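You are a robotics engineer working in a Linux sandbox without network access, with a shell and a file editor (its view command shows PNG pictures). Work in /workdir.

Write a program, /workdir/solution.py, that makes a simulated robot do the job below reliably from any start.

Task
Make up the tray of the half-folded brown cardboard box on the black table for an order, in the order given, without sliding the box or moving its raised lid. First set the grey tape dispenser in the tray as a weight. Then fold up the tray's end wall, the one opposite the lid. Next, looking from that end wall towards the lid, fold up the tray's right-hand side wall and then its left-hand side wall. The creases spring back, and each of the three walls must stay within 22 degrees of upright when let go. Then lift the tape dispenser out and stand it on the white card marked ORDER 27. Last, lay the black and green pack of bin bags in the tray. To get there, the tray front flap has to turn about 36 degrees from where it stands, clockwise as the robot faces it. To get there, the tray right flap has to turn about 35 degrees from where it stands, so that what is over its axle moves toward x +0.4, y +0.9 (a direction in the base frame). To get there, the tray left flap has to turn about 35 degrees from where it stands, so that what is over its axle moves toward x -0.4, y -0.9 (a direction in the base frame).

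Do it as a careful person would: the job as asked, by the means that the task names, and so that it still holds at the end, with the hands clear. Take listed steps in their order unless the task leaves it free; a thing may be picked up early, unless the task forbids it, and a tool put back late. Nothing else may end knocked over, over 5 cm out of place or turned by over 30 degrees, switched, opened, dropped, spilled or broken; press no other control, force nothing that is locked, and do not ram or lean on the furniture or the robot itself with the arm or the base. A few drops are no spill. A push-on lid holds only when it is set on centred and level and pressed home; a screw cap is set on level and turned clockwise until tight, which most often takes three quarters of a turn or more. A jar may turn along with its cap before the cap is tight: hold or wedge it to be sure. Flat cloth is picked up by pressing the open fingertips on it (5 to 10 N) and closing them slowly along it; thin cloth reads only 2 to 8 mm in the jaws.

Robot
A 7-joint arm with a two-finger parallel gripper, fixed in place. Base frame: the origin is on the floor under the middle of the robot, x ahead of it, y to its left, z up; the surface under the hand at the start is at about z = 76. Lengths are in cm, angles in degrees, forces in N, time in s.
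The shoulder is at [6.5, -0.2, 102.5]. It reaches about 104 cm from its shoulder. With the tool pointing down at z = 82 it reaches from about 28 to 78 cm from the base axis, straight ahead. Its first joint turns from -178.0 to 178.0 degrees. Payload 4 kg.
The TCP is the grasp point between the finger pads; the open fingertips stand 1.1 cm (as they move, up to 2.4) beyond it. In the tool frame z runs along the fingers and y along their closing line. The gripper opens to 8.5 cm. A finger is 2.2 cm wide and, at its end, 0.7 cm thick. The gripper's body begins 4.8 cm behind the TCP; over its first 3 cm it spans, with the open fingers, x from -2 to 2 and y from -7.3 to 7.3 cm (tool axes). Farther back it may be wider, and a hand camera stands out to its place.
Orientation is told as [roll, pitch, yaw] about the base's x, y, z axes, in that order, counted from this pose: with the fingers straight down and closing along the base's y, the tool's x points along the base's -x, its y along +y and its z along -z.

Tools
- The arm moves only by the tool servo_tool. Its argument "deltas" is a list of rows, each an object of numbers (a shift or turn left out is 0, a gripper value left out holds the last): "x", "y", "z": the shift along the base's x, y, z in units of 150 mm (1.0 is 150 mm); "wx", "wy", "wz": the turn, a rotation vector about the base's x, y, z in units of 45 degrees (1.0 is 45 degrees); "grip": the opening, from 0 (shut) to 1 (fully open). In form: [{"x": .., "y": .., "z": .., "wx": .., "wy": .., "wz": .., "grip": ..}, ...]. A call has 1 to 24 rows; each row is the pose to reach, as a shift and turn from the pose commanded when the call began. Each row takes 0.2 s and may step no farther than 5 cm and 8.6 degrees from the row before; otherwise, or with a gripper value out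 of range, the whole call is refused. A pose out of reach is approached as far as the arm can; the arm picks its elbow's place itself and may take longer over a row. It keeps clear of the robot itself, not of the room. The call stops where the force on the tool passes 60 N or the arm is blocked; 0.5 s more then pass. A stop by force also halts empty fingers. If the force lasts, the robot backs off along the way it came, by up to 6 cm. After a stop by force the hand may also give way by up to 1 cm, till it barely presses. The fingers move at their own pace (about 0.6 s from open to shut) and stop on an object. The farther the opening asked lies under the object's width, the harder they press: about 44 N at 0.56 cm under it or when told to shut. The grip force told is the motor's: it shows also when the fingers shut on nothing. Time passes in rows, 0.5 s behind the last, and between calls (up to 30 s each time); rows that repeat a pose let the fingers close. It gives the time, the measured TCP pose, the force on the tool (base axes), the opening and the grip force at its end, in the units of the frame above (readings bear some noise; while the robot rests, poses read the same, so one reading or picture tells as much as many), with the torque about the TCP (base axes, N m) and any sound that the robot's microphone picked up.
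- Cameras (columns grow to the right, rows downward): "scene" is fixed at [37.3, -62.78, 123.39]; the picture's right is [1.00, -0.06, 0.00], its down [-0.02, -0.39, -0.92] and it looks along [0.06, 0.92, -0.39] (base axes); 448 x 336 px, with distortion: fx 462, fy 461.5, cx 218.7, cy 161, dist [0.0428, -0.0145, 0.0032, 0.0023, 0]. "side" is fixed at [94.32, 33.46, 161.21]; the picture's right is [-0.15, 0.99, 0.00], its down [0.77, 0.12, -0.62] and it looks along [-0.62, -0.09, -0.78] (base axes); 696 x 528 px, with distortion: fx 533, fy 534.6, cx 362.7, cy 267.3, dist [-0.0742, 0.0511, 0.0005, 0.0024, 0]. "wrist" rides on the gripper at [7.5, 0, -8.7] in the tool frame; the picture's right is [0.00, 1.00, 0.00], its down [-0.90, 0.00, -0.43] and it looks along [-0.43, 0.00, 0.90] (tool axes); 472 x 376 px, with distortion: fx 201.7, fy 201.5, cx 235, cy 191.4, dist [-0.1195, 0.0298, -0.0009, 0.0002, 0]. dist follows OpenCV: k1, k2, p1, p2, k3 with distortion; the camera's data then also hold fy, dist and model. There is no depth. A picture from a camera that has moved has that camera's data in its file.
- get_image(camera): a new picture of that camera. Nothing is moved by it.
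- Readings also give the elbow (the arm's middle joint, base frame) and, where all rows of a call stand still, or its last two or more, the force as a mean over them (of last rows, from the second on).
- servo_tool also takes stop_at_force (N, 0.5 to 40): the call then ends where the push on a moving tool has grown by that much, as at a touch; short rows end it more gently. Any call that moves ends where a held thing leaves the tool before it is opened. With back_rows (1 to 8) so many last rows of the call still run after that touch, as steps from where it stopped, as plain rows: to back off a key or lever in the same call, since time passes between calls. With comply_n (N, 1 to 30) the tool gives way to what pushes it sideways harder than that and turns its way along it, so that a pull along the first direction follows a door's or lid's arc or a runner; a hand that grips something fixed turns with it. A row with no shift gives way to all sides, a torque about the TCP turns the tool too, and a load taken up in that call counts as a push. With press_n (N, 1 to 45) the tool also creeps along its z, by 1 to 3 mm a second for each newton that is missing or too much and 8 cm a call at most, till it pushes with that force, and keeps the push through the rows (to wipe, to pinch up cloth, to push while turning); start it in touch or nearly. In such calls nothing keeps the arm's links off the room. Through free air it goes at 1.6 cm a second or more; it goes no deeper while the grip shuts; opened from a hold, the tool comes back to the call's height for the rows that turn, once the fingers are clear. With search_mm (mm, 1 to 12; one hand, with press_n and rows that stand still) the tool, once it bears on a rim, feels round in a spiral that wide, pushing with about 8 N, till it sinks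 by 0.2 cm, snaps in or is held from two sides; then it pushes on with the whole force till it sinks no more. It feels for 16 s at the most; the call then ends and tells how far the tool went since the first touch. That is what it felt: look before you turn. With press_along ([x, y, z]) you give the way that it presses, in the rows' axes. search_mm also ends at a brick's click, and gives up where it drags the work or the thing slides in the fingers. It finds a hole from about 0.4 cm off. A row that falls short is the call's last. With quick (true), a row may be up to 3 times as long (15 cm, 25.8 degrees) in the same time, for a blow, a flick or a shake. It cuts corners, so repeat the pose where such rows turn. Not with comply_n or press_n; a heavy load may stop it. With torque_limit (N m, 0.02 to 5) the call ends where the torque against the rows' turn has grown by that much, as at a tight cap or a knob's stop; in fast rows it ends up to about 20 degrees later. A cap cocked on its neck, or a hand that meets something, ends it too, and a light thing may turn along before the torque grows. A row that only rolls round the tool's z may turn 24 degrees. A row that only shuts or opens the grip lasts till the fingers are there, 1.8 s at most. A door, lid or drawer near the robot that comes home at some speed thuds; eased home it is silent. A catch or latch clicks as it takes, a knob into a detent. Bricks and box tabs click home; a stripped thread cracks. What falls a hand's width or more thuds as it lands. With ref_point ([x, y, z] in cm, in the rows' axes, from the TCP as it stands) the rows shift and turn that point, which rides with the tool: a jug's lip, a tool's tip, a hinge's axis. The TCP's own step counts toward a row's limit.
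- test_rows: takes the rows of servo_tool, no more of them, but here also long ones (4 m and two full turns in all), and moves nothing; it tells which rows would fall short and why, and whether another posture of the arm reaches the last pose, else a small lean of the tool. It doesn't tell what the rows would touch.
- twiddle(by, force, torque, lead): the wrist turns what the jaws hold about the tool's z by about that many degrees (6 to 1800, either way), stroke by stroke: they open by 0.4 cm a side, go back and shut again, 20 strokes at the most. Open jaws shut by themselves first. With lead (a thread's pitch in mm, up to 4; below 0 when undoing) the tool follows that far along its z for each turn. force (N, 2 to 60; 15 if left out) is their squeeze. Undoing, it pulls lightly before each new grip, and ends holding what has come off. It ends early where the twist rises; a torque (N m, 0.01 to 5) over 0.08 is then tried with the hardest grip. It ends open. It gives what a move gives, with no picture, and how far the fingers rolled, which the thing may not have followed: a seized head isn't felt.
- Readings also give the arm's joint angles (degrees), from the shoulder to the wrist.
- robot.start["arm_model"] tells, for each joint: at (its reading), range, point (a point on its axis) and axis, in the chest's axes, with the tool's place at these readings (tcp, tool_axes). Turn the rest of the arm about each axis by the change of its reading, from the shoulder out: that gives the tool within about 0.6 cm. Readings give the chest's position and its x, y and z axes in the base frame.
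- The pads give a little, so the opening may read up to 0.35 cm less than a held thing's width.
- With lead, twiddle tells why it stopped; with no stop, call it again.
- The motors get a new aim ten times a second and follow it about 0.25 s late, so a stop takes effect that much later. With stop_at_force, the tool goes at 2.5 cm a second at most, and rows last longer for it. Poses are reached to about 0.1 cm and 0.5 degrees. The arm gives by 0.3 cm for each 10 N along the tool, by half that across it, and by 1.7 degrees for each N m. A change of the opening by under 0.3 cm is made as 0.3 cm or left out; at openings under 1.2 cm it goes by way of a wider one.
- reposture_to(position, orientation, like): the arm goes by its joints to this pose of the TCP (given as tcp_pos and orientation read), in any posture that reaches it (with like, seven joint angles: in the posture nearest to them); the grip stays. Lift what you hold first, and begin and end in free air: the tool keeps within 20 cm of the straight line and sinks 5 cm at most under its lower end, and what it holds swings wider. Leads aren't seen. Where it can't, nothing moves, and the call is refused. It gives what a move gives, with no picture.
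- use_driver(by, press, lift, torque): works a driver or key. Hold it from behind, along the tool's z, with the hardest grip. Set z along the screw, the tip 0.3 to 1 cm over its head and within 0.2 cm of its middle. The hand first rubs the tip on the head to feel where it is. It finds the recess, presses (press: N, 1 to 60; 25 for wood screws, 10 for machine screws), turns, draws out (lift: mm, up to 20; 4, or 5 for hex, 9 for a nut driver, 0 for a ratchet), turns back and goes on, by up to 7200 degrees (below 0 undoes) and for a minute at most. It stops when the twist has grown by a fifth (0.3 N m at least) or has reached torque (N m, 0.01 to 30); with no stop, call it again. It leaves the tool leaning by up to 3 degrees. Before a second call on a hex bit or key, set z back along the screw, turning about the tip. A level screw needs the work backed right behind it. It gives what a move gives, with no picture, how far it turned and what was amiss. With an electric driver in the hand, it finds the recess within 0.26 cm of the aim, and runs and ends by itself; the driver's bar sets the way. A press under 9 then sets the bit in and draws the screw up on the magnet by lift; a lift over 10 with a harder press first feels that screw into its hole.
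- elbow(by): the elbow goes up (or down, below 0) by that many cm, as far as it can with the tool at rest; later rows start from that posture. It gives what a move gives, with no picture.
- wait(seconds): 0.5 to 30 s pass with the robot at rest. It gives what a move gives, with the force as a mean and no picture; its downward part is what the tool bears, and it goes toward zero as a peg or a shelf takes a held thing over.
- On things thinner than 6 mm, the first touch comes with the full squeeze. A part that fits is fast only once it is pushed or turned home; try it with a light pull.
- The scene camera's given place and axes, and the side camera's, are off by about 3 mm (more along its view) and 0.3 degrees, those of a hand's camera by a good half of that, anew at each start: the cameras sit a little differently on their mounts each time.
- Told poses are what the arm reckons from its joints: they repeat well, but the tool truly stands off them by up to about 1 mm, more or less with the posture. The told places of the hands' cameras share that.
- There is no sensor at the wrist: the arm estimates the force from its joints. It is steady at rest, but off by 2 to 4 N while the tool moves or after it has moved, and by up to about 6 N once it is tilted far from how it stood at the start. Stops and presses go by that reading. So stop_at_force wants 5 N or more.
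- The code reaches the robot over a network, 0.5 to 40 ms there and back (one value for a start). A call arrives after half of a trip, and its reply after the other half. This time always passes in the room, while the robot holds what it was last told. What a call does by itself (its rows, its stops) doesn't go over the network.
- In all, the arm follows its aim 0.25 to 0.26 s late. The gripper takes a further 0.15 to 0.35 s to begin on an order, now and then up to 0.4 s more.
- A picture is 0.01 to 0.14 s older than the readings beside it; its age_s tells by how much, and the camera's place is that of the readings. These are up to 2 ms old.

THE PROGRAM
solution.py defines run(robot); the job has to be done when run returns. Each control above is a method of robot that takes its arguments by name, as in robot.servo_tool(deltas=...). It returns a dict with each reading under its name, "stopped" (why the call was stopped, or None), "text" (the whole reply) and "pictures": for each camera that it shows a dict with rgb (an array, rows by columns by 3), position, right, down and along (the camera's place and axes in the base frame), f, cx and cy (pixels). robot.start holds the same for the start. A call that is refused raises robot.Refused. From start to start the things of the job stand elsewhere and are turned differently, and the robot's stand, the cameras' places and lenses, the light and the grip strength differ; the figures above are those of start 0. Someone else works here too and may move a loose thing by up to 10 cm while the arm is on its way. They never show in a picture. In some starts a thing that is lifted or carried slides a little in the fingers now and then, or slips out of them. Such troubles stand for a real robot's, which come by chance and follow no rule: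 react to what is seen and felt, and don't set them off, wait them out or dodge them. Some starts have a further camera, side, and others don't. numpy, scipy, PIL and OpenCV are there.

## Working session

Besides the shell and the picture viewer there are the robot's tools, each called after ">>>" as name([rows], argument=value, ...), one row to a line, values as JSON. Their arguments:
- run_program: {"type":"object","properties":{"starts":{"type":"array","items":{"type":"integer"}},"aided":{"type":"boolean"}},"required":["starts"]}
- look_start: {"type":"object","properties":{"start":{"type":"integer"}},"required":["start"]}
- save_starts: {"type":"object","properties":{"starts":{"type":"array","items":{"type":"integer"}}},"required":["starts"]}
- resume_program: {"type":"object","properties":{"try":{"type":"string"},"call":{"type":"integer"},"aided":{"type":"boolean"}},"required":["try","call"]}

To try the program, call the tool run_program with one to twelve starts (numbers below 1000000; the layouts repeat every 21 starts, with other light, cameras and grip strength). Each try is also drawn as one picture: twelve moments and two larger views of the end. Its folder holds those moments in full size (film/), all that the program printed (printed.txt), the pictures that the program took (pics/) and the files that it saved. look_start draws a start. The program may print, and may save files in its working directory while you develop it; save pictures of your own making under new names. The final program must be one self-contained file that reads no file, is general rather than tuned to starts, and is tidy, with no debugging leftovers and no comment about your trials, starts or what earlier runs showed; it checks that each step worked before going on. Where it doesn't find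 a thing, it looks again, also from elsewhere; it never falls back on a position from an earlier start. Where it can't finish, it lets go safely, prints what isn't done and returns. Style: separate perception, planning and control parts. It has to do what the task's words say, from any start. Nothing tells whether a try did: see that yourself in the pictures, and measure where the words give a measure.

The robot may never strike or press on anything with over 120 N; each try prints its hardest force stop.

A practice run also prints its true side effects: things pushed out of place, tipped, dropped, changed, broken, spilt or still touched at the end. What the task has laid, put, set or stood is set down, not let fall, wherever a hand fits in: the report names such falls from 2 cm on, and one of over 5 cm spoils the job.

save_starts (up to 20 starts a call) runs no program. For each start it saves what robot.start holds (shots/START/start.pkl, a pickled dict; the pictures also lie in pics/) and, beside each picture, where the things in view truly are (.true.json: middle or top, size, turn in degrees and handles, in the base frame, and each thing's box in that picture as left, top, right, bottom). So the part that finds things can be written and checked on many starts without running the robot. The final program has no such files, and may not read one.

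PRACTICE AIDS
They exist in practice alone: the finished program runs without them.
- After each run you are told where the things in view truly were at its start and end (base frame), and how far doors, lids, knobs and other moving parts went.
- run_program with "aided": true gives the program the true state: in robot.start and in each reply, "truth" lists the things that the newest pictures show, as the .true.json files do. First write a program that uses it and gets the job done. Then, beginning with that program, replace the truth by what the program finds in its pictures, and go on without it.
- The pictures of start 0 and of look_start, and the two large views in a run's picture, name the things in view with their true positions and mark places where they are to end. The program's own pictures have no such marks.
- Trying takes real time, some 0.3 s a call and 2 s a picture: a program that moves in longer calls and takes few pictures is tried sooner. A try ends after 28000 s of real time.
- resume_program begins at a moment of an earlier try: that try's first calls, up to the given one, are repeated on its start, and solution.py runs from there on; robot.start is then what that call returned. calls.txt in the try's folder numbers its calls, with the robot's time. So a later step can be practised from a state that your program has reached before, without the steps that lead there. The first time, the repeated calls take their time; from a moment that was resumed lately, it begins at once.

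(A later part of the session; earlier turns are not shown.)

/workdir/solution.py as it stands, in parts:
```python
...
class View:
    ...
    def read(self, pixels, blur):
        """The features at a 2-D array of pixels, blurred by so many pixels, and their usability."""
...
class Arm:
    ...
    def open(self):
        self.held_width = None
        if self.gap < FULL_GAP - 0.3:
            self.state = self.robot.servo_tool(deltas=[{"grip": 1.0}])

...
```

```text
truly, at the start (base frame, cm): tape dispenser middle [64.3, -0.7, 79.6], turned 45.0 degrees; half-folded box middle [44.5, 23.4, 76.1], turned -25.0 degrees; tray front flap middle [32.5, 29.0, 78.4], turned to 54.0 degrees (shut 90.0, open 0.0); tray right flap middle [38.9, 12.5, 78.4], turned to 55.0 degrees (shut 90.0, open 0.0); tray left flap middle [49.2, 34.6, 78.4], turned to 55.0 degrees (shut 90.0, open 0.0); order card middle [20.5, 41.7, 76.1], turned 45.0 degrees; roll of bin bags middle [22.7, 62.2, 78.6], turned 45.0 degrees; lid right corner tab middle [55.9, 6.1, 100.7], turned to 85.4 degrees (shut 85.0, open 0.0); lid right flap middle [54.6, 5.1, 88.5], turned to 73.0 degrees (shut 73.0, open 0.0); lid front flap middle [61.2, 15.6, 100.0], turned to 74.0 degrees (shut 74.0, open 0.0); lid right back tab middle [52.6, 5.6, 77.6], turned to 87.7 degrees (shut 88.0, open 0.0); lid top flap middle [62.3, 15.1, 87.4], turned to 82.0 degrees (shut 82.0, open 0.0); lid left corner tab middle [65.1, 25.8, 100.7], turned to 85.4 degrees (shut 85.0, open 0.0); lid back flap middle [57.9, 17.1, 76.1], turned to -0.0 degrees (shut 98.0, open 0.0); tray right corner tab middle [28.8, 19.0, 79.8], turned to 81.0 degrees (shut 90.0, open 0.0); lid left flap middle [65.0, 27.4, 88.5], turned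 to 73.0 degrees (shut 73.0, open 0.0)
truly, at the end (base frame, cm): tape dispenser middle [20.7, 41.8, 79.8], turned 46.0 degrees; half-folded box middle [44.6, 23.4, 76.1], turned -25.0 degrees; tray front flap middle [33.7, 28.5, 78.9], turned to 82.6 degrees (shut 90.0, open 0.0); tray right flap middle [39.6, 14.0, 78.9], turned to 89.8 degrees (shut 90.0, open 0.0); tray left flap middle [48.6, 33.3, 78.9], turned to 88.6 degrees (shut 90.0, open 0.0); order card middle [20.5, 41.8, 76.1], turned 45.0 degrees; roll of bin bags middle [44.7, 23.5, 78.8], turned -25.0 degrees; lid front flap middle [61.2, 15.6, 100.0], turned to 74.0 degrees (shut 74.0, open 0.0); lid right corner tab middle [55.9, 6.1, 100.7], turned to 85.4 degrees (shut 85.0, open 0.0); lid left corner tab middle [65.1, 25.8, 100.7], turned to 85.4 degrees (shut 85.0, open 0.0); lid right flap middle [54.6, 5.2, 88.5], turned to 73.0 degrees (shut 73.0, open 0.0); lid top flap middle [62.3, 15.1, 87.4], turned to 82.0 degrees (shut 82.0, open 0.0); lid left flap middle [65.0, 27.4, 88.5], turned to 73.0 degrees (shut 73.0, open 0.0); tray right corner tab middle [30.8, 19.5, 79.7], turned to 126.1 degrees (shut 90.0, open 0.0); tray left corner tab middle [38.8, 36.5, 79.7], turned to 124.7 degrees (shut 90.0, open 0.0); lid back flap middle [58.0, 17.1, 76.1], turned to -0.0 degrees (shut 98.0, open 0.0)
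truly, parts that move: tray front flap turns from 90 (shut) to 0 (open) degrees: 54 at the start, 53.9 to 104.8 on the way, 82.6 at the end; tray right flap turns from 90 (shut) to 0 (open) degrees: 55 at the start, 54.9 to 107.6 on the way, 89.8 at the end; tray left flap turns from 90 (shut) to 0 (open) degrees: 55 at the start, 54.9 to 105.6 on the way, 88.6 at the end; lid right corner tab turns from 85 (shut) to 0 (open) degrees: 85.4 at the start, 85.4 to 85.4 on the way, 85.4 at the end; lid right flap turns from 73 (shut) to 0 (open) degrees: 73 at the start, 73 to 73 on the way, 73 at the end; lid front flap turns from 74 (shut) to 0 (open) degrees: 74 at the start, 74 to 74 on the way, 74 at the end; lid right back tab turns from 88 (shut) to 0 (open) degrees: 87.7 at the start, 87.7 to 87.7 on the way, 87.7 at the end; lid top flap turns from 82 (shut) to 0 (open) degrees: 82 at the start, 82 to 82 on the way, 82 at the end
Done.

start 190: the program ran to its end; ended at 267 s after 124 calls; force stops 0; side effects: none; picture: runs/057_start190/film.png
truly, at the start (base frame, cm): tape dispenser middle [75.0, 2.8, 79.6], turned 45.0 degrees; half-folded box middle [55.2, 26.9, 76.1], turned -25.0 degrees; tray front flap middle [43.1, 32.5, 78.4], turned to 54.0 degrees (shut 90.0, open 0.0); tray right flap middle [49.6, 16.0, 78.4], turned to 55.0 degrees (shut 90.0, open 0.0); tray left flap middle [59.9, 38.1, 78.4], turned to 55.0 degrees (shut 90.0, open 0.0); order card middle [31.1, 45.3, 76.1], turned 45.0 degrees; roll of bin bags middle [33.3, 65.7, 78.6], turned 45.0 degrees; tray right corner tab middle [39.5, 22.6, 79.8], turned to 81.0 degrees (shut 90.0, open 0.0); tray left corner tab middle [48.5, 42.1, 79.7], turned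 to 64.0 degrees (shut 90.0, open 0.0); lid right corner tab middle [66.5, 9.6, 100.7], turned to 85.4 degrees (shut 85.0, open 0.0); lid front flap middle [71.8, 19.1, 100.0], turned to 74.0 degrees (shut 74.0, open 0.0); lid right flap middle [65.2, 8.6, 88.5], turned to 73.0 degrees (shut 73.0, open 0.0); lid left corner tab middle [75.7, 29.3, 100.7], turned to 85.4 degrees (shut 85.0, open 0.0); lid top flap middle [72.9, 18.6, 87.4], turned to 82.0 degrees (shut 82.0, open 0.0); lid right back tab middle [63.2, 9.1, 77.6], turned to 87.7 degrees (shut 88.0, open 0.0); lid left flap middle [75.6, 30.9, 88.5], turned to 73.0 degrees (shut 73.0, open 0.0)
truly, at the end (base frame, cm): tape dispenser middle [30.3, 45.0, 79.8], turned -134.0 degrees; half-folded box middle [55.1, 26.8, 76.1], turned -25.0 degrees; tray front flap middle [44.0, 32.0, 78.8], turned to 76.8 degrees (shut 90.0, open 0.0); tray right flap middle [50.2, 17.3, 78.9], turned to 88.3 degrees (shut 90.0, open 0.0); tray left flap middle [59.2, 36.7, 78.9], turned to 88.0 degrees (shut 90.0, open 0.0); order card middle [31.1, 45.3, 76.1], turned 45.0 degrees; roll of bin bags middle [55.0, 26.9, 78.8], turned -25.0 degrees; lid right corner tab middle [66.4, 9.5, 100.7], turned to 85.4 degrees (shut 85.0, open 0.0); lid front flap middle [71.8, 19.1, 100.0], turned to 74.0 degrees (shut 74.0, open 0.0); tray right corner tab middle [41.1, 22.8, 79.8], turned to 117.2 degrees (shut 90.0, open 0.0); lid right flap middle [65.2, 8.6, 88.5], turned to 73.0 degrees (shut 73.0, open 0.0); lid left corner tab middle [75.7, 29.3, 100.7], turned to 85.4 degrees (shut 85.0, open 0.0); tray left corner tab middle [49.2, 40.2, 79.8], turned to 116.1 degrees (shut 90.0, open 0.0); lid top flap middle [72.8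, 18.6, 87.4], turned to 82.0 degrees (shut 82.0, open 0.0); lid left flap middle [75.6, 30.8, 88.5], turned to 73.0 degrees (shut 73.0, open 0.0); lid right back tab middle [63.2, 9.0, 77.6], turned to 87.7 degrees (shut 88.0, open 0.0)
truly, parts that move: tray front flap turns from 90 (shut) to 0 (open) degrees: 54 at the start, 53.9 to 98.5 on the way, 76.8 at the end; tray right flap turns from 90 (shut) to 0 (open) degrees: 55 at the start, 54.9 to 105.9 on the way, 88.3 at the end; tray left flap turns from 90 (shut) to 0 (open) degrees: 55 at the start, 54.9 to 105.9 on the way, 88 at the end; tray right corner tab turns from 90 (shut) to 0 (open) degrees: 81 at the start, 81 to 134.2 on the way, 117.2 at the end; tray left corner tab turns from 90 (shut) to 0 (open) degrees: 64 at the start, 64 to 134 on the way, 116.1 at the end; lid right corner tab turns from 85 (shut) to 0 (open) degrees: 85.4 at the start, 85.4 to 85.4 on the way, 85.4 at the end; lid front flap turns from 74 (shut) to 0 (open) degrees: 74 at the start, 74 to 74 on the way, 74 at the end; lid right flap turns from 73 (shut) to 0 (open) degrees: 73 at the start, 73 to 73 on the way, 73 at the end
Trying again: the tape dispenser is not where it was.
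Done.

start 191: the program ran to its end; ended at 310 s after 153 calls; force stops 0; side effects: none; picture: runs/057_start191/film.png
truly, at the start (base frame, cm): tape dispenser middle [64.3, 6.4, 79.6], turned 45.0 degrees; half-folded box middle [44.5, 30.4, 76.1], turned -25.0 degrees; tray front flap middle [32.5, 36.0, 78.4], turned to 54.0 degrees (shut 90.0, open 0.0); tray right flap middle [38.9, 19.6, 78.4], turned to 55.0 degrees (shut 90.0, open 0.0); tray left flap middle [49.2, 41.7, 78.4], turned to 55.0 degrees (shut 90.0, open 0.0); order card middle [20.5, 48.8, 76.1], turned 45.0 degrees; roll of bin bags middle [22.7, 69.2, 78.6], turned 45.0 degrees; lid right corner tab middle [55.9, 13.1, 100.7], turned to 85.4 degrees (shut 85.0, open 0.0); lid front flap middle [61.2, 22.7, 100.0], turned to 74.0 degrees (shut 74.0, open 0.0); lid right flap middle [54.6, 12.2, 88.5], turned to 73.0 degrees (shut 73.0, open 0.0); lid top flap middle [62.3, 22.2, 87.4], turned to 82.0 degrees (shut 82.0, open 0.0); tray right corner tab middle [28.8, 26.1, 79.8], turned to 81.0 degrees (shut 90.0, open 0.0); lid left corner tab middle [65.1, 32.9, 100.7], turned to 85.4 degrees (shut 85.0, open 0.0); lid right back tab middle [52.6, 12.6, 77.6], turned to 87.7 degrees (shut 88.0, open 0.0); lid left flap middle [65.0, 34.4, 88.5], turned to 73.0 degrees (shut 73.0, open 0.0); lid back flap middle [57.9, 24.2, 76.1], turned to -0.0 degrees (shut 98.0, open 0.0)
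truly, at the end (base frame, cm): tape dispenser middle [20.4, 48.8, 79.8], turned 46.0 degrees; half-folded box middle [44.5, 30.4, 76.1], turned -25.0 degrees; tray front flap middle [33.5, 35.5, 78.8], turned to 78.8 degrees (shut 90.0, open 0.0); tray right flap middle [39.5, 20.8, 78.9], turned to 86.4 degrees (shut 90.0, open 0.0); tray left flap middle [48.5, 40.2, 78.9], turned to 90.1 degrees (shut 90.0, open 0.0); order card middle [20.5, 48.8, 76.1], turned 45.0 degrees; roll of bin bags middle [44.6, 30.1, 78.8], turned -25.0 degrees; lid right corner tab middle [55.8, 13.1, 100.7], turned to 85.4 degrees (shut 85.0, open 0.0); lid front flap middle [61.2, 22.6, 100.0], turned to 74.0 degrees (shut 74.0, open 0.0); lid left corner tab middle [65.0, 32.9, 100.7], turned to 85.4 degrees (shut 85.0, open 0.0); lid right flap middle [54.6, 12.2, 88.5], turned to 73.0 degrees (shut 73.0, open 0.0); tray right corner tab middle [30.6, 26.3, 79.8], turned to 116.1 degrees (shut 90.0, open 0.0); lid top flap middle [62.2, 22.1, 87.4], turned to 82.0 degrees (shut 82.0, open 0.0); lid left flap middle [64.9, 34.4, 88.5], turned to 73.0 degrees (shut 73.0, open 0.0); tray left corner tab middle [38.5, 43.6, 79.7], turned to 121.7 degrees (shut 90.0, open 0.0); lid right back tab middle [52.6, 12.6, 77.6], turned to 87.7 degrees (shut 88.0, open 0.0)
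truly, parts that move: tray front flap turns from 90 (shut) to 0 (open) degrees: 54 at the start, 53.9 to 101.1 on the way, 78.8 at the end; tray right flap turns from 90 (shut) to 0 (open) degrees: 55 at the start, 54.9 to 104.4 on the way, 86.4 at the end; tray left flap turns from 90 (shut) to 0 (open) degrees: 55 at the start, 54.9 to 107.6 on the way, 90.1 at the end; lid right corner tab turns from 85 (shut) to 0 (open) degrees: 85.4 at the start, 85.4 to 85.4 on the way, 85.4 at the end; lid front flap turns from 74 (shut) to 0 (open) degrees: 74 at the start, 74 to 74 on the way, 74 at the end; lid right flap turns from 73 (shut) to 0 (open) degrees: 73 at the start, 73 to 73 on the way, 73 at the end; lid top flap turns from 82 (shut) to 0 (open) degrees: 82 at the start, 82 to 82 on the way, 82 at the end; tray right corner tab turns from 90 (shut) to 0 (open) degrees: 81 at the start, -0.1 to 134.2 on the way, 116.1 at the end
Trying again: the tape dispenser is not where it was.
Done.

start 192: the program ran to its end; ended at 232 s after 111 calls; force stops 0; side effects: none; picture: runs/057_start192/film.png
truly, at the start (base frame, cm): tape dispenser middle [71.4, -0.7, 79.6], turned 45.0 degrees; half-folded box middle [51.6, 23.4, 76.1], turned -25.0 degrees; tray front flap middle [39.6, 29.0, 78.4], turned to 54.0 degrees (shut 90.0, open 0.0); tray right flap middle [46.0, 12.5, 78.4], turned to 55.0 degrees (shut 90.0, open 0.0); tray left flap middle [56.3, 34.6, 78.4], turned to 55.0 degrees (shut 90.0, open 0.0); order card middle [27.6, 41.7, 76.1], turned 45.0 degrees; roll of bin bags middle [29.7, 62.2, 78.6], turned 45.0 degrees; tray left corner tab middle [44.9, 38.6, 79.7], turned to 64.0 degrees (shut 90.0, open 0.0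); tray right corner tab middle [35.9, 19.0, 79.8], turned to 81.0 degrees (shut 90.0, open 0.0); box lid middle [1.9, 71.4, 106.5], turned to -0.0 degrees (shut 0.0, open 98.0); takeaway box middle [1.6, 71.2, 104.6], turned -138.0 degrees; box lid middle [1.7, 71.9, 100.1], turned to -0.0 degrees (shut 0.0, open 98.0); takeaway box middle [1.4, 71.7, 98.2], turned -139.0 degrees; box lid middle [0.9, 72.5, 93.6], turned to -0.0 degrees (shut 0.0, open 98.0); takeaway box middle [-0.3, 72.7, 111.1], turned -139.0 degrees; box lid middle [1.6, 71.9, 87.2], turned to -0.0 degrees (shut 0.0, open 98.0)
truly, at the end (base frame, cm): tape dispenser middle [27.8, 42.1, 79.8], turned -135.0 degrees; half-folded box middle [51.7, 23.4, 76.1], turned -25.0 degrees; tray front flap middle [40.7, 28.5, 78.9], turned to 81.1 degrees (shut 90.0, open 0.0); tray right flap middle [46.8, 14.1, 78.9], turned to 91.4 degrees (shut 90.0, open 0.0); tray left flap middle [55.8, 33.4, 78.9], turned to 85.4 degrees (shut 90.0, open 0.0); order card middle [27.6, 41.8, 76.1], turned 45.0 degrees; roll of bin bags middle [51.7, 23.6, 78.8], turned -25.0 degrees; lid right corner tab middle [63.0, 6.1, 100.7], turned to 85.4 degrees (shut 85.0, open 0.0); lid front flap middle [68.3, 15.6, 100.0], turned to 74.0 degrees (shut 74.0, open 0.0); lid left corner tab middle [72.2, 25.8, 100.7], turned to 85.4 degrees (shut 85.0, open 0.0); tray right corner tab middle [37.8, 19.5, 79.7], turned to 126.5 degrees (shut 90.0, open 0.0); lid right flap middle [61.7, 5.2, 88.5], turned to 73.0 degrees (shut 73.0, open 0.0); lid top flap middle [69.4, 15.1, 87.4], turned to 82.0 degrees (shut 82.0, open 0.0); tray left corner tab middle [45.9, 36.6, 79.7], turned to 117.6 degrees (shut 90.0, open 0.0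); lid left flap middle [72.1, 27.4, 88.5], turned to 73.0 degrees (shut 73.0, open 0.0); lid right back tab middle [59.7, 5.6, 77.6], turned to 87.7 degrees (shut 88.0, open 0.0)
truly, parts that move: tray front flap turns from 90 (shut) to 0 (open) degrees: 54 at the start, 53.9 to 103 on the way, 81.1 at the end; tray right flap turns from 90 (shut) to 0 (open) degrees: 55 at the start, 54.9 to 109.2 on the way, 91.4 at the end; tray left flap turns from 90 (shut) to 0 (open) degrees: 55 at the start, 54.9 to 103.3 on the way, 85.4 at the end; tray left corner tab turns from 90 (shut) to 0 (open) degrees: 64 at the start, 64 to 135.5 on the way, 117.6 at the end; tray right corner tab turns from 90 (shut) to 0 (open) degrees: 81 at the start, 81 to 144.2 on the way, 126.5 at the end; box lid turns from 0 (shut) to 98 (open) degrees: -0 at the start, -0 to -0 on the way, -0 at the end; box lid turns from 0 (shut) to 98 (open) degrees: -0 at the start, -0 to -0 on the way, -0 at the end; box lid turns from 0 (shut) to 98 (open) degrees: -0 at the start, -0 to -0 on the way, -0 at the end
Done.

start 193: the program ran to its end; ended at 272 s after 125 calls; force stops 0; side effects: none; picture: runs/057_start193/film.png
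truly, at the start (base frame, cm): tape dispenser middle [71.4, 6.4, 79.6], turned 45.0 degrees; half-folded box middle [51.6, 30.4, 76.1], turned -25.0 degrees; tray front flap middle [39.6, 36.0, 78.4], turned to 54.0 degrees (shut 90.0, open 0.0); tray right flap middle [46.0, 19.6, 78.4], turned to 55.0 degrees (shut 90.0, open 0.0); tray left flap middle [56.3, 41.7, 78.4], turned to 55.0 degrees (shut 90.0, open 0.0); order card middle [27.6, 48.8, 76.1], turned 45.0 degrees; roll of bin bags middle [29.7, 69.2, 78.6], turned 45.0 degrees; tray right corner tab middle [35.9, 26.1, 79.8], turned to 81.0 degrees (shut 90.0, open 0.0); tray left corner tab middle [44.9, 45.7, 79.7], turned to 64.0 degrees (shut 90.0, open 0.0); lid right corner tab middle [62.9, 13.1, 100.7], turned to 85.4 degrees (shut 85.0, open 0.0); lid front flap middle [68.3, 22.7, 100.0], turned to 74.0 degrees (shut 74.0, open 0.0); lid right flap middle [61.7, 12.2, 88.5], turned to 73.0 degrees (shut 73.0, open 0.0); lid left corner tab middle [72.1, 32.9, 100.7], turned to 85.4 degrees (shut 85.0, open 0.0); lid top flap middle [69.3, 22.2, 87.4], turned to 82.0 degrees (shut 82.0, open 0.0); lid left flap middle [72.0, 34.4, 88.5], turned to 73.0 degrees (shut 73.0, open 0.0); lid right back tab middle [59.7, 12.6, 77.6], turned to 87.7 degrees (shut 88.0, open 0.0)
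truly, at the end (base frame, cm): tape dispenser middle [27.1, 48.3, 79.8], turned -134.0 degrees; half-folded box middle [51.6, 30.4, 76.1], turned -25.0 degrees; tray front flap middle [40.5, 35.6, 78.8], turned to 77.9 degrees (shut 90.0, open 0.0); tray right flap middle [46.6, 20.9, 78.9], turned to 88.3 degrees (shut 90.0, open 0.0); tray left flap middle [55.7, 40.3, 78.9], turned to 88.5 degrees (shut 90.0, open 0.0); order card middle [27.6, 48.9, 76.1], turned 45.0 degrees; roll of bin bags middle [51.6, 30.4, 78.8], turned -25.0 degrees; lid right corner tab middle [62.9, 13.1, 100.7], turned to 85.4 degrees (shut 85.0, open 0.0); lid front flap middle [68.3, 22.6, 100.0], turned to 74.0 degrees (shut 74.0, open 0.0); tray right corner tab middle [37.6, 26.4, 79.8], turned to 118.4 degrees (shut 90.0, open 0.0); lid right flap middle [61.7, 12.2, 88.5], turned to 73.0 degrees (shut 73.0, open 0.0); lid left corner tab middle [72.1, 32.9, 100.7], turned to 85.4 degrees (shut 85.0, open 0.0); lid top flap middle [69.3, 22.1, 87.4], turned to 82.0 degrees (shut 82.0, open 0.0); tray left corner tab middle [45.7, 43.7, 79.8], turned to 118.1 degrees (shut 90.0, open 0.0); lid left flap middle [72.0, 34.4, 88.5], turned to 73.0 degrees (shut 73.0, open 0.0); lid right back tab middle [59.7, 12.6, 77.6], turned to 87.7 degrees (shut 88.0, open 0.0)
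truly, parts that move: tray front flap turns from 90 (shut) to 0 (open) degrees: 54 at the start, 53.9 to 99.9 on the way, 77.9 at the end; tray right flap turns from 90 (shut) to 0 (open) degrees: 55 at the start, 54.9 to 106.2 on the way, 88.3 at the end; tray left flap turns from 90 (shut) to 0 (open) degrees: 55 at the start, 54.9 to 106.2 on the way, 88.5 at the end; tray right corner tab turns from 90 (shut) to 0 (open) degrees: 81 at the start, -0.1 to 136.5 on the way, 118.4 at the end; tray left corner tab turns from 90 (shut) to 0 (open) degrees: 64 at the start, 64 to 135.7 on the way, 118.1 at the end; lid right corner tab turns from 85 (shut) to 0 (open) degrees: 85.4 at the start, 85.4 to 85.4 on the way, 85.4 at the end; lid front flap turns from 74 (shut) to 0 (open) degrees: 74 at the start, 74 to 74 on the way, 74 at the end; lid right flap turns from 73 (shut) to 0 (open) degrees: 73 at the start, 73 to 73 on the way, 73 at the end
Trying again: the tape dispenser is not where it was.
Done.

start 194: the program ran to its end; ended at 270 s after 122 calls; force stops 0; side effects: none; picture: runs/057_start194/film.png
truly, at the start (base frame, cm): tape dispenser middle [71.4, 6.4, 79.6], turned 45.0 degrees; half-folded box middle [51.6, 30.4, 76.1], turned -25.0 degrees; tray front flap middle [39.6, 36.0, 78.4], turned to 54.0 degrees (shut 90.0, open 0.0); tray right flap middle [46.0, 19.6, 78.4], turned to 55.0 degrees (shut 90.0, open 0.0); tray left flap middle [56.3, 41.7, 78.4], turned to 55.0 degrees (shut 90.0, open 0.0); order card middle [27.6, 48.8, 76.1], turned 45.0 degrees; roll of bin bags middle [29.7, 69.2, 78.6], turned 45.0 degrees; lid right corner tab middle [62.9, 13.1, 100.7], turned to 85.4 degrees (shut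 85.0, open 0.0); lid right flap middle [61.7, 12.2, 88.5], turned to 73.0 degrees (shut 73.0, open 0.0); lid front flap middle [68.3, 22.7, 100.0], turned to 74.0 degrees (shut 74.0, open 0.0); tray right corner tab middle [35.9, 26.1, 79.8], turned to 81.0 degrees (shut 90.0, open 0.0); lid top flap middle [69.3, 22.2, 87.4], turned to 82.0 degrees (shut 82.0, open 0.0); lid right back tab middle [59.7, 12.6, 77.6], turned to 87.7 degrees (shut 88.0, open 0.0); lid left corner tab middle [72.1, 32.9, 100.7], turned to 85.4 degrees (shut 85.0, open 0.0); lid back flap middle [65.0, 24.2, 76.1], turned to -0.0 degrees (shut 98.0, open 0.0); lid left flap middle [72.0, 34.4, 88.5], turned to 73.0 degrees (shut 73.0, open 0.0)
truly, at the end (base frame, cm): tape dispenser middle [27.0, 48.1, 79.8], turned -135.0 degrees; half-folded box middle [51.6, 30.4, 76.1], turned -25.0 degrees; tray front flap middle [40.5, 35.6, 78.8], turned to 78.6 degrees (shut 90.0, open 0.0); tray right flap middle [46.6, 20.9, 78.9], turned to 87.6 degrees (shut 90.0, open 0.0); tray left flap middle [55.7, 40.3, 78.9], turned to 87.5 degrees (shut 90.0, open 0.0); order card middle [27.6, 48.8, 76.1], turned 45.0 degrees; roll of bin bags middle [51.8, 30.3, 78.8], turned -26.0 degrees; lid right corner tab middle [62.9, 13.1, 100.7], turned to 85.4 degrees (shut 85.0, open 0.0); lid front flap middle [68.3, 22.7, 100.0], turned to 74.0 degrees (shut 74.0, open 0.0); tray right corner tab middle [37.6, 26.3, 79.8], turned to 117.4 degrees (shut 90.0, open 0.0); lid right flap middle [61.7, 12.2, 88.5], turned to 73.0 degrees (shut 73.0, open 0.0); lid left corner tab middle [72.1, 32.9, 100.7], turned to 85.4 degrees (shut 85.0, open 0.0); lid top flap middle [69.3, 22.2, 87.4], turned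 to 82.0 degrees (shut 82.0, open 0.0); tray left corner tab middle [45.7, 43.7, 79.8], turned to 117.3 degrees (shut 90.0, open 0.0); lid left flap middle [72.0, 34.4, 88.5], turned to 73.0 degrees (shut 73.0, open 0.0); lid right back tab middle [59.7, 12.6, 77.6], turned to 87.7 degrees (shut 88.0, open 0.0)
truly, parts that move: tray front flap turns from 90 (shut) to 0 (open) degrees: 54 at the start, 53.9 to 100.4 on the way, 78.6 at the end; tray right flap turns from 90 (shut) to 0 (open) degrees: 55 at the start, 54.9 to 105.6 on the way, 87.6 at the end; tray left flap turns from 90 (shut) to 0 (open) degrees: 55 at the start, 54.9 to 105.3 on the way, 87.5 at the end; lid right corner tab turns from 85 (shut) to 0 (open) degrees: 85.4 at the start, 85.4 to 85.4 on the way, 85.4 at the end; lid right flap turns from 73 (shut) to 0 (open) degrees: 73 at the start, 73 to 73 on the way, 73 at the end; lid front flap turns from 74 (shut) to 0 (open) degrees: 74 at the start, 74 to 74 on the way, 74 at the end; tray right corner tab turns from 90 (shut) to 0 (open) degrees: 81 at the start, -0.1 to 135.5 on the way, 117.4 at the end; lid top flap turns from 82 (shut) to 0 (open) degrees: 82 at the start, 82 to 82 on the way, 82 at the end
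Done.

start 195: the program ran to its end; ended at 237 s after 112 calls; force stops 0; side effects: none; picture: runs/057_start195/film.png
truly, at the start (base frame, cm): tape dispenser middle [64.3, -0.7, 79.6], turned 45.0 degrees; half-folded box middle [44.5, 23.4, 76.1], turned -25.0 degrees; tray front flap middle [32.5, 29.0, 78.4], turned to 54.0 degrees (shut 90.0, open 0.0); tray right flap middle [38.9, 12.5, 78.4], turned to 55.0 degrees (shut 90.0, open 0.0); tray left flap middle [49.2, 34.6, 78.4], turned to 55.0 degrees (shut 90.0, open 0.0); order card middle [20.5, 41.7, 76.1], turned 45.0 degrees; roll of bin bags middle [22.7, 62.2, 78.6], turned 45.0 degrees; lid front flap middle [61.2, 15.6, 100.0], turned to 74.0 degrees (shut 74.0, open 0.0); lid right corner tab middle [55.9, 6.1, 100.7], turned to 85.4 degrees (shut 85.0, open 0.0); lid left corner tab middle [65.1, 25.8, 100.7], turned to 85.4 degrees (shut 85.0, open 0.0); lid right flap middle [54.6, 5.1, 88.5], turned to 73.0 degrees (shut 73.0, open 0.0); tray right corner tab middle [28.8, 19.0, 79.8], turned to 81.0 degrees (shut 90.0, open 0.0); lid top flap middle [62.3, 15.1, 87.4], turned to 82.0 degrees (shut 82.0, open 0.0); lid left flap middle [65.0, 27.4, 88.5], turned to 73.0 degrees (shut 73.0, open 0.0); tray left corner tab middle [37.8, 38.6, 79.7], turned to 64.0 degrees (shut 90.0, open 0.0); lid back flap middle [57.9, 17.1, 76.1], turned to -0.0 degrees (shut 98.0, open 0.0)
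truly, at the end (base frame, cm): tape dispenser middle [20.3, 41.5, 79.8], turned 46.0 degrees; half-folded box middle [44.5, 23.3, 76.1], turned -25.0 degrees; tray front flap middle [33.5, 28.5, 78.8], turned to 79.6 degrees (shut 90.0, open 0.0); tray right flap middle [39.5, 13.8, 78.9], turned to 86.0 degrees (shut 90.0, open 0.0); tray left flap middle [48.5, 33.1, 78.9], turned to 91.5 degrees (shut 90.0, open 0.0); order card middle [20.5, 41.8, 76.1], turned 45.0 degrees; roll of bin bags middle [44.9, 22.9, 78.8], turned -25.0 degrees; lid front flap middle [61.2, 15.6, 100.0], turned to 74.0 degrees (shut 74.0, open 0.0); lid right corner tab middle [55.9, 6.0, 100.7], turned to 85.4 degrees (shut 85.0, open 0.0); lid left corner tab middle [65.1, 25.8, 100.7], turned to 85.4 degrees (shut 85.0, open 0.0); lid right flap middle [54.6, 5.1, 88.5], turned to 73.0 degrees (shut 73.0, open 0.0); lid top flap middle [62.2, 15.1, 87.4], turned to 82.0 degrees (shut 82.0, open 0.0); lid left flap middle [65.0, 27.3, 88.5], turned to 73.0 degrees (shut 73.0, open 0.0); tray right corner tab middle [30.6, 19.2, 79.7], turned to 116.0 degrees (shut 90.0, open 0.0); tray left corner tab middle [38.5, 36.5, 79.7], turned to 125.1 degrees (shut 90.0, open 0.0); lid back flap middle [57.9, 17.1, 76.1], turned to -0.0 degrees (shut 98.0, open 0.0)
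truly, parts that move: tray front flap turns from 90 (shut) to 0 (open) degrees: 54 at the start, 53.9 to 102 on the way, 79.6 at the end; tray right flap turns from 90 (shut) to 0 (open) degrees: 55 at the start, 54.9 to 103.8 on the way, 86 at the end; tray left flap turns from 90 (shut) to 0 (open) degrees: 55 at the start, 54.9 to 109.2 on the way, 91.5 at the end; lid front flap turns from 74 (shut) to 0 (open) degrees: 74 at the start, 74 to 74 on the way, 74 at the end; lid right corner tab turns from 85 (shut) to 0 (open) degrees: 85.4 at the start, 85.4 to 85.4 on the way, 85.4 at the end; lid left corner tab turns from 85 (shut) to 0 (open) degrees: 85.4 at the start, 85.4 to 85.4 on the way, 85.4 at the end; lid right flap turns from 73 (shut) to 0 (open) degrees: 73 at the start, 73 to 73 on the way, 73 at the end; tray right corner tab turns from 90 (shut) to 0 (open) degrees: 81 at the start, -0.1 to 133.1 on the way, 116 at the end
Done.

start 196: the program ran to its end; ended at 248 s after 112 calls; force stops 0; side effects: none; picture: runs/057_start196/film.png
truly, at the start (base frame, cm): tape dispenser middle [82.0, 2.9, 79.6], turned 45.0 degrees; half-folded box middle [62.2, 26.9, 76.1], turned -25.0 degrees; tray front flap middle [50.2, 32.5, 78.4], turned to 54.0 degrees (shut 90.0, open 0.0); tray right flap middle [56.6, 16.1, 78.4], turned to 55.0 degrees (shut 90.0, open 0.0); tray left flap middle [66.9, 38.2, 78.4], turned to 55.0 degrees (shut 90.0, open 0.0); order card middle [38.2, 45.3, 76.1], turned 45.0 degrees; roll of bin bags middle [40.4, 65.7, 78.6], turned 45.0 degrees; tray right corner tab middle [46.5, 22.6, 79.8], turned to 81.0 degrees (shut 90.0, open 0.0); box lid middle [12.5, 75.0, 106.5], turned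 to -0.0 degrees (shut 0.0, open 98.0); box lid middle [12.3, 75.5, 100.1], turned to -0.0 degrees (shut 0.0, open 98.0); takeaway box middle [12.2, 74.7, 104.6], turned -138.0 degrees; takeaway box middle [12.0, 75.2, 98.2], turned -139.0 degrees; box lid middle [11.5, 76.0, 93.6], turned to -0.0 degrees (shut 0.0, open 98.0); tray left corner tab middle [55.5, 42.2, 79.7], turned to 64.0 degrees (shut 90.0, open 0.0); takeaway box middle [10.3, 76.3, 111.1], turned -139.0 degrees; box lid middle [10.6, 76.5, 112.9], turned to -0.0 degrees (shut 0.0, open 98.0)
truly, at the end (base frame, cm): tape dispenser middle [38.0, 45.2, 79.8], turned -135.0 degrees; half-folded box middle [62.3, 26.9, 76.1], turned -25.0 degrees; tray front flap middle [51.3, 32.1, 78.8], turned to 79.7 degrees (shut 90.0, open 0.0); tray right flap middle [57.4, 17.5, 78.9], turned to 90.3 degrees (shut 90.0, open 0.0); tray left flap middle [66.4, 36.8, 78.9], turned to 87.7 degrees (shut 90.0, open 0.0); order card middle [38.0, 45.2, 76.1], turned 44.0 degrees; roll of bin bags middle [62.7, 26.9, 78.8], turned -26.0 degrees; lid right corner tab middle [73.6, 9.6, 100.7], turned to 85.4 degrees (shut 85.0, open 0.0); tray right corner tab middle [48.4, 23.0, 79.7], turned to 123.1 degrees (shut 90.0, open 0.0); lid front flap middle [78.9, 19.1, 100.0], turned to 74.0 degrees (shut 74.0, open 0.0); lid right flap middle [72.3, 8.7, 88.5], turned to 73.0 degrees (shut 73.0, open 0.0); tray left corner tab middle [56.4, 40.2, 79.7], turned to 119.4 degrees (shut 90.0, open 0.0); lid left corner tab middle [82.8, 29.4, 100.7], turned to 85.4 degrees (shut 85.0, open 0.0); lid top flap middle [80.0, 18.6, 87.4], turned to 82.0 degrees (shut 82.0, open 0.0)
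truly, parts that move: tray front flap turns from 90 (shut) to 0 (open) degrees: 54 at the start, 53.9 to 101.3 on the way, 79.7 at the end; tray right flap turns from 90 (shut) to 0 (open) degrees: 55 at the start, 54.9 to 108.2 on the way, 90.3 at the end; tray left flap turns from 90 (shut) to 0 (open) degrees: 55 at the start, 54.9 to 105.5 on the way, 87.7 at the end; tray right corner tab turns from 90 (shut) to 0 (open) degrees: 81 at the start, -0.1 to 141 on the way, 123.1 at the end; box lid turns from 0 (shut) to 98 (open) degrees: -0 at the start, -0 to -0 on the way, -0 at the end; box lid turns from 0 (shut) to 98 (open) degrees: -0 at the start, -0 to -0 on the way, -0 at the end; box lid turns from 0 (shut) to 98 (open) degrees: -0 at the start, -0 to -0 on the way, -0 at the end; tray left corner tab turns from 90 (shut) to 0 (open) degrees: 64 at the start, 64 to 137.1 on the way, 119.4 at the end
Done.

start 197: the program ran to its end; ended at 236 s after 112 calls; force stops 0; side effects: none; picture: runs/057_start197/film.png
truly, at the start (base frame, cm): tape dispenser middle [67.9, 2.9, 79.6], turned 45.0 degrees; half-folded box middle [48.1, 26.9, 76.1], turned -25.0 degrees; tray front flap middle [36.0, 32.5, 78.4], turned to 54.0 degrees (shut 90.0, open 0.0); tray right flap middle [42.5, 16.1, 78.4], turned to 55.0 degrees (shut 90.0, open 0.0); tray left flap middle [52.8, 38.1, 78.4], turned to 55.0 degrees (shut 90.0, open 0.0); order card middle [24.0, 45.3, 76.1], turned 45.0 degrees; roll of bin bags middle [26.2, 65.7, 78.6], turned 45.0 degrees; tray right corner tab middle [32.4, 22.6, 79.8], turned to 81.0 degrees (shut 90.0, open 0.0); tray left corner tab middle [41.4, 42.1, 79.7], turned to 64.0 degrees (shut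 90.0, open 0.0); lid front flap middle [64.7, 19.1, 100.0], turned to 74.0 degrees (shut 74.0, open 0.0); lid right corner tab middle [59.4, 9.6, 100.7], turned to 85.4 degrees (shut 85.0, open 0.0); lid left corner tab middle [68.6, 29.3, 100.7], turned to 85.4 degrees (shut 85.0, open 0.0); lid right flap middle [58.1, 8.7, 88.5], turned to 73.0 degrees (shut 73.0, open 0.0); lid left flap middle [68.5, 30.9, 88.5], turned to 73.0 degrees (shut 73.0, open 0.0); lid top flap middle [65.8, 18.6, 87.4], turned to 82.0 degrees (shut 82.0, open 0.0); kitchen roll pack middle [63.2, 63.7, 106.0], turned -46.0 degrees
truly, at the end (base frame, cm): tape dispenser middle [23.9, 45.2, 79.8], turned 45.0 degrees; half-folded box middle [48.1, 26.9, 76.1], turned -25.0 degrees; tray front flap middle [37.1, 32.0, 78.9], turned to 81.5 degrees (shut 90.0, open 0.0); tray right flap middle [43.1, 17.4, 78.9], turned to 87.8 degrees (shut 90.0, open 0.0); tray left flap middle [52.2, 36.9, 78.9], turned to 85.6 degrees (shut 90.0, open 0.0); order card middle [24.0, 45.3, 76.1], turned 45.0 degrees; roll of bin bags middle [48.6, 27.0, 78.8], turned -25.0 degrees; lid right corner tab middle [59.4, 9.6, 100.7], turned to 85.4 degrees (shut 85.0, open 0.0); lid front flap middle [64.7, 19.1, 100.0], turned to 74.0 degrees (shut 74.0, open 0.0); lid left corner tab middle [68.6, 29.3, 100.7], turned to 85.4 degrees (shut 85.0, open 0.0); lid right flap middle [58.1, 8.6, 88.5], turned to 73.0 degrees (shut 73.0, open 0.0); tray right corner tab middle [34.3, 22.9, 79.7], turned to 122.1 degrees (shut 90.0, open 0.0); lid top flap middle [65.8, 18.6, 87.4], turned to 82.0 degrees (shut 82.0, open 0.0); tray left corner tab middle [42.4, 40.1, 79.7], turned to 117.8 degrees (shut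 90.0, open 0.0); lid left flap middle [68.5, 30.9, 88.5], turned to 73.0 degrees (shut 73.0, open 0.0); lid right back tab middle [56.2, 9.1, 77.6], turned to 87.7 degrees (shut 88.0, open 0.0)
truly, parts that move: tray front flap turns from 90 (shut) to 0 (open) degrees: 54 at the start, 53.9 to 103.8 on the way, 81.5 at the end; tray right flap turns from 90 (shut) to 0 (open) degrees: 55 at the start, 54.9 to 105.7 on the way, 87.8 at the end; tray left flap turns from 90 (shut) to 0 (open) degrees: 55 at the start, 54.9 to 103.4 on the way, 85.6 at the end; tray right corner tab turns from 90 (shut) to 0 (open) degrees: 81 at the start, 81 to 140.2 on the way, 122.1 at the end; tray left corner tab turns from 90 (shut) to 0 (open) degrees: 64 at the start, 64 to 135.8 on the way, 117.8 at the end; lid front flap turns from 74 (shut) to 0 (open) degrees: 74 at the start, 74 to 74 on the way, 74 at the end; lid right corner tab turns from 85 (shut) to 0 (open) degrees: 85.4 at the start, 85.4 to 85.4 on the way, 85.4 at the end; lid left corner tab turns from 85 (shut) to 0 (open) degrees: 85.4 at the start, 85.4 to 85.4 on the way, 85.4 at the end
Done.
```

View /workdir/runs/057_start186/film.png

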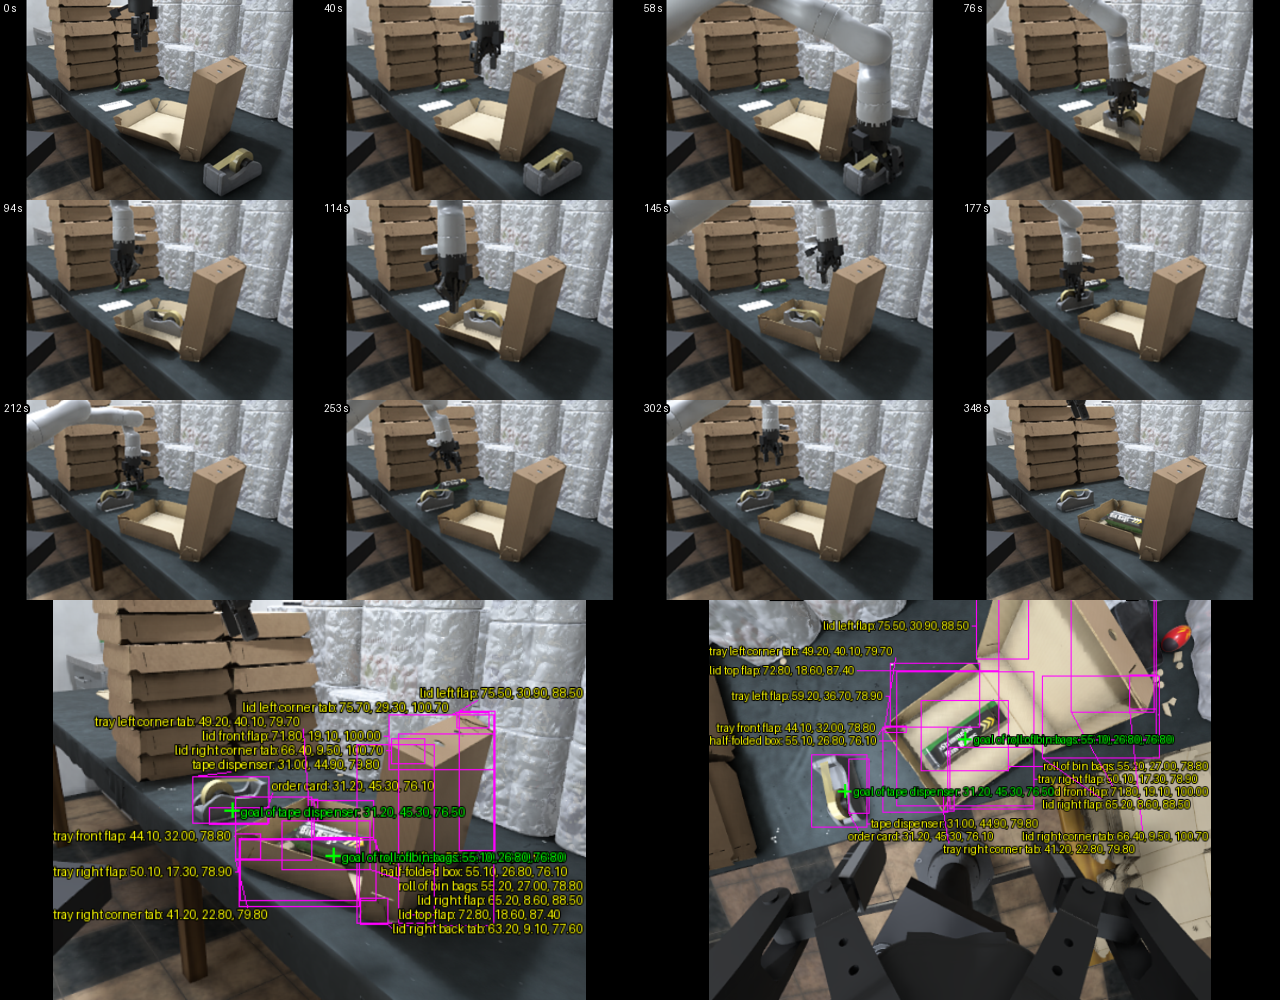

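```bash
cd /workdir && cmp solution.py dev/final_v6.py && cmp solution.py runs/057_start197/solution.py && echo same; wc -l solution.py; awk 'length>120' solution.py | wc -l; grep -n "^import\|^from" solution.py; grep -nE "truth|pickle|_DROPS|_ONLY|[^.]open\(|sleep" solution.py; python3 - <<'E'
import ast,re,collections
src=open('/workdir/solution.py').read(); t=ast.parse(src)
names=[n.name for n in ast.walk(t) if isinstance(n,(ast.FunctionDef,ast.ClassDef))]
for n in t.body:
    if isinstance(n,ast.Assign):
        names+=[x.id for tg in n.targets for x in ast.walk(tg) if isinstance(x,ast.Name)]
    if isinstance(n,(ast.Import,ast.ImportFrom)): names+=[a.asname or a.name for a in n.names]
c=collections.Counter(re.findall(r'\w+',src))
print('unused:',[n for n in names if c[n]<2 and not n.startswith('__')])
E
grep -c "slipped" runs/05[67]_*/printed.txt | grep -v ":0"; grep -c "not where" runs/05[67]_*/printed.txt | grep -v ":0"
```

```text
same
1463 solution.py
0
11:import copy
12:import itertools
13:from dataclasses import dataclass, replace
14:from functools import cached_property, partial
16:import cv2
17:import numpy as np
18:from scipy.spatial import cKDTree
19:from scipy.spatial.transform import Rotation
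1071:    def open(self):
unused: ['run']
runs/056_start176/printed.txt:1
runs/056_start181/printed.txt:1
runs/056_start184/printed.txt:1
runs/057_start186/printed.txt:3
runs/056_start179/printed.txt:1
runs/057_start187/printed.txt:2
runs/057_start188/printed.txt:1
runs/057_start190/printed.txt:1
runs/057_start191/printed.txt:1
runs/057_start193/printed.txt:1
```

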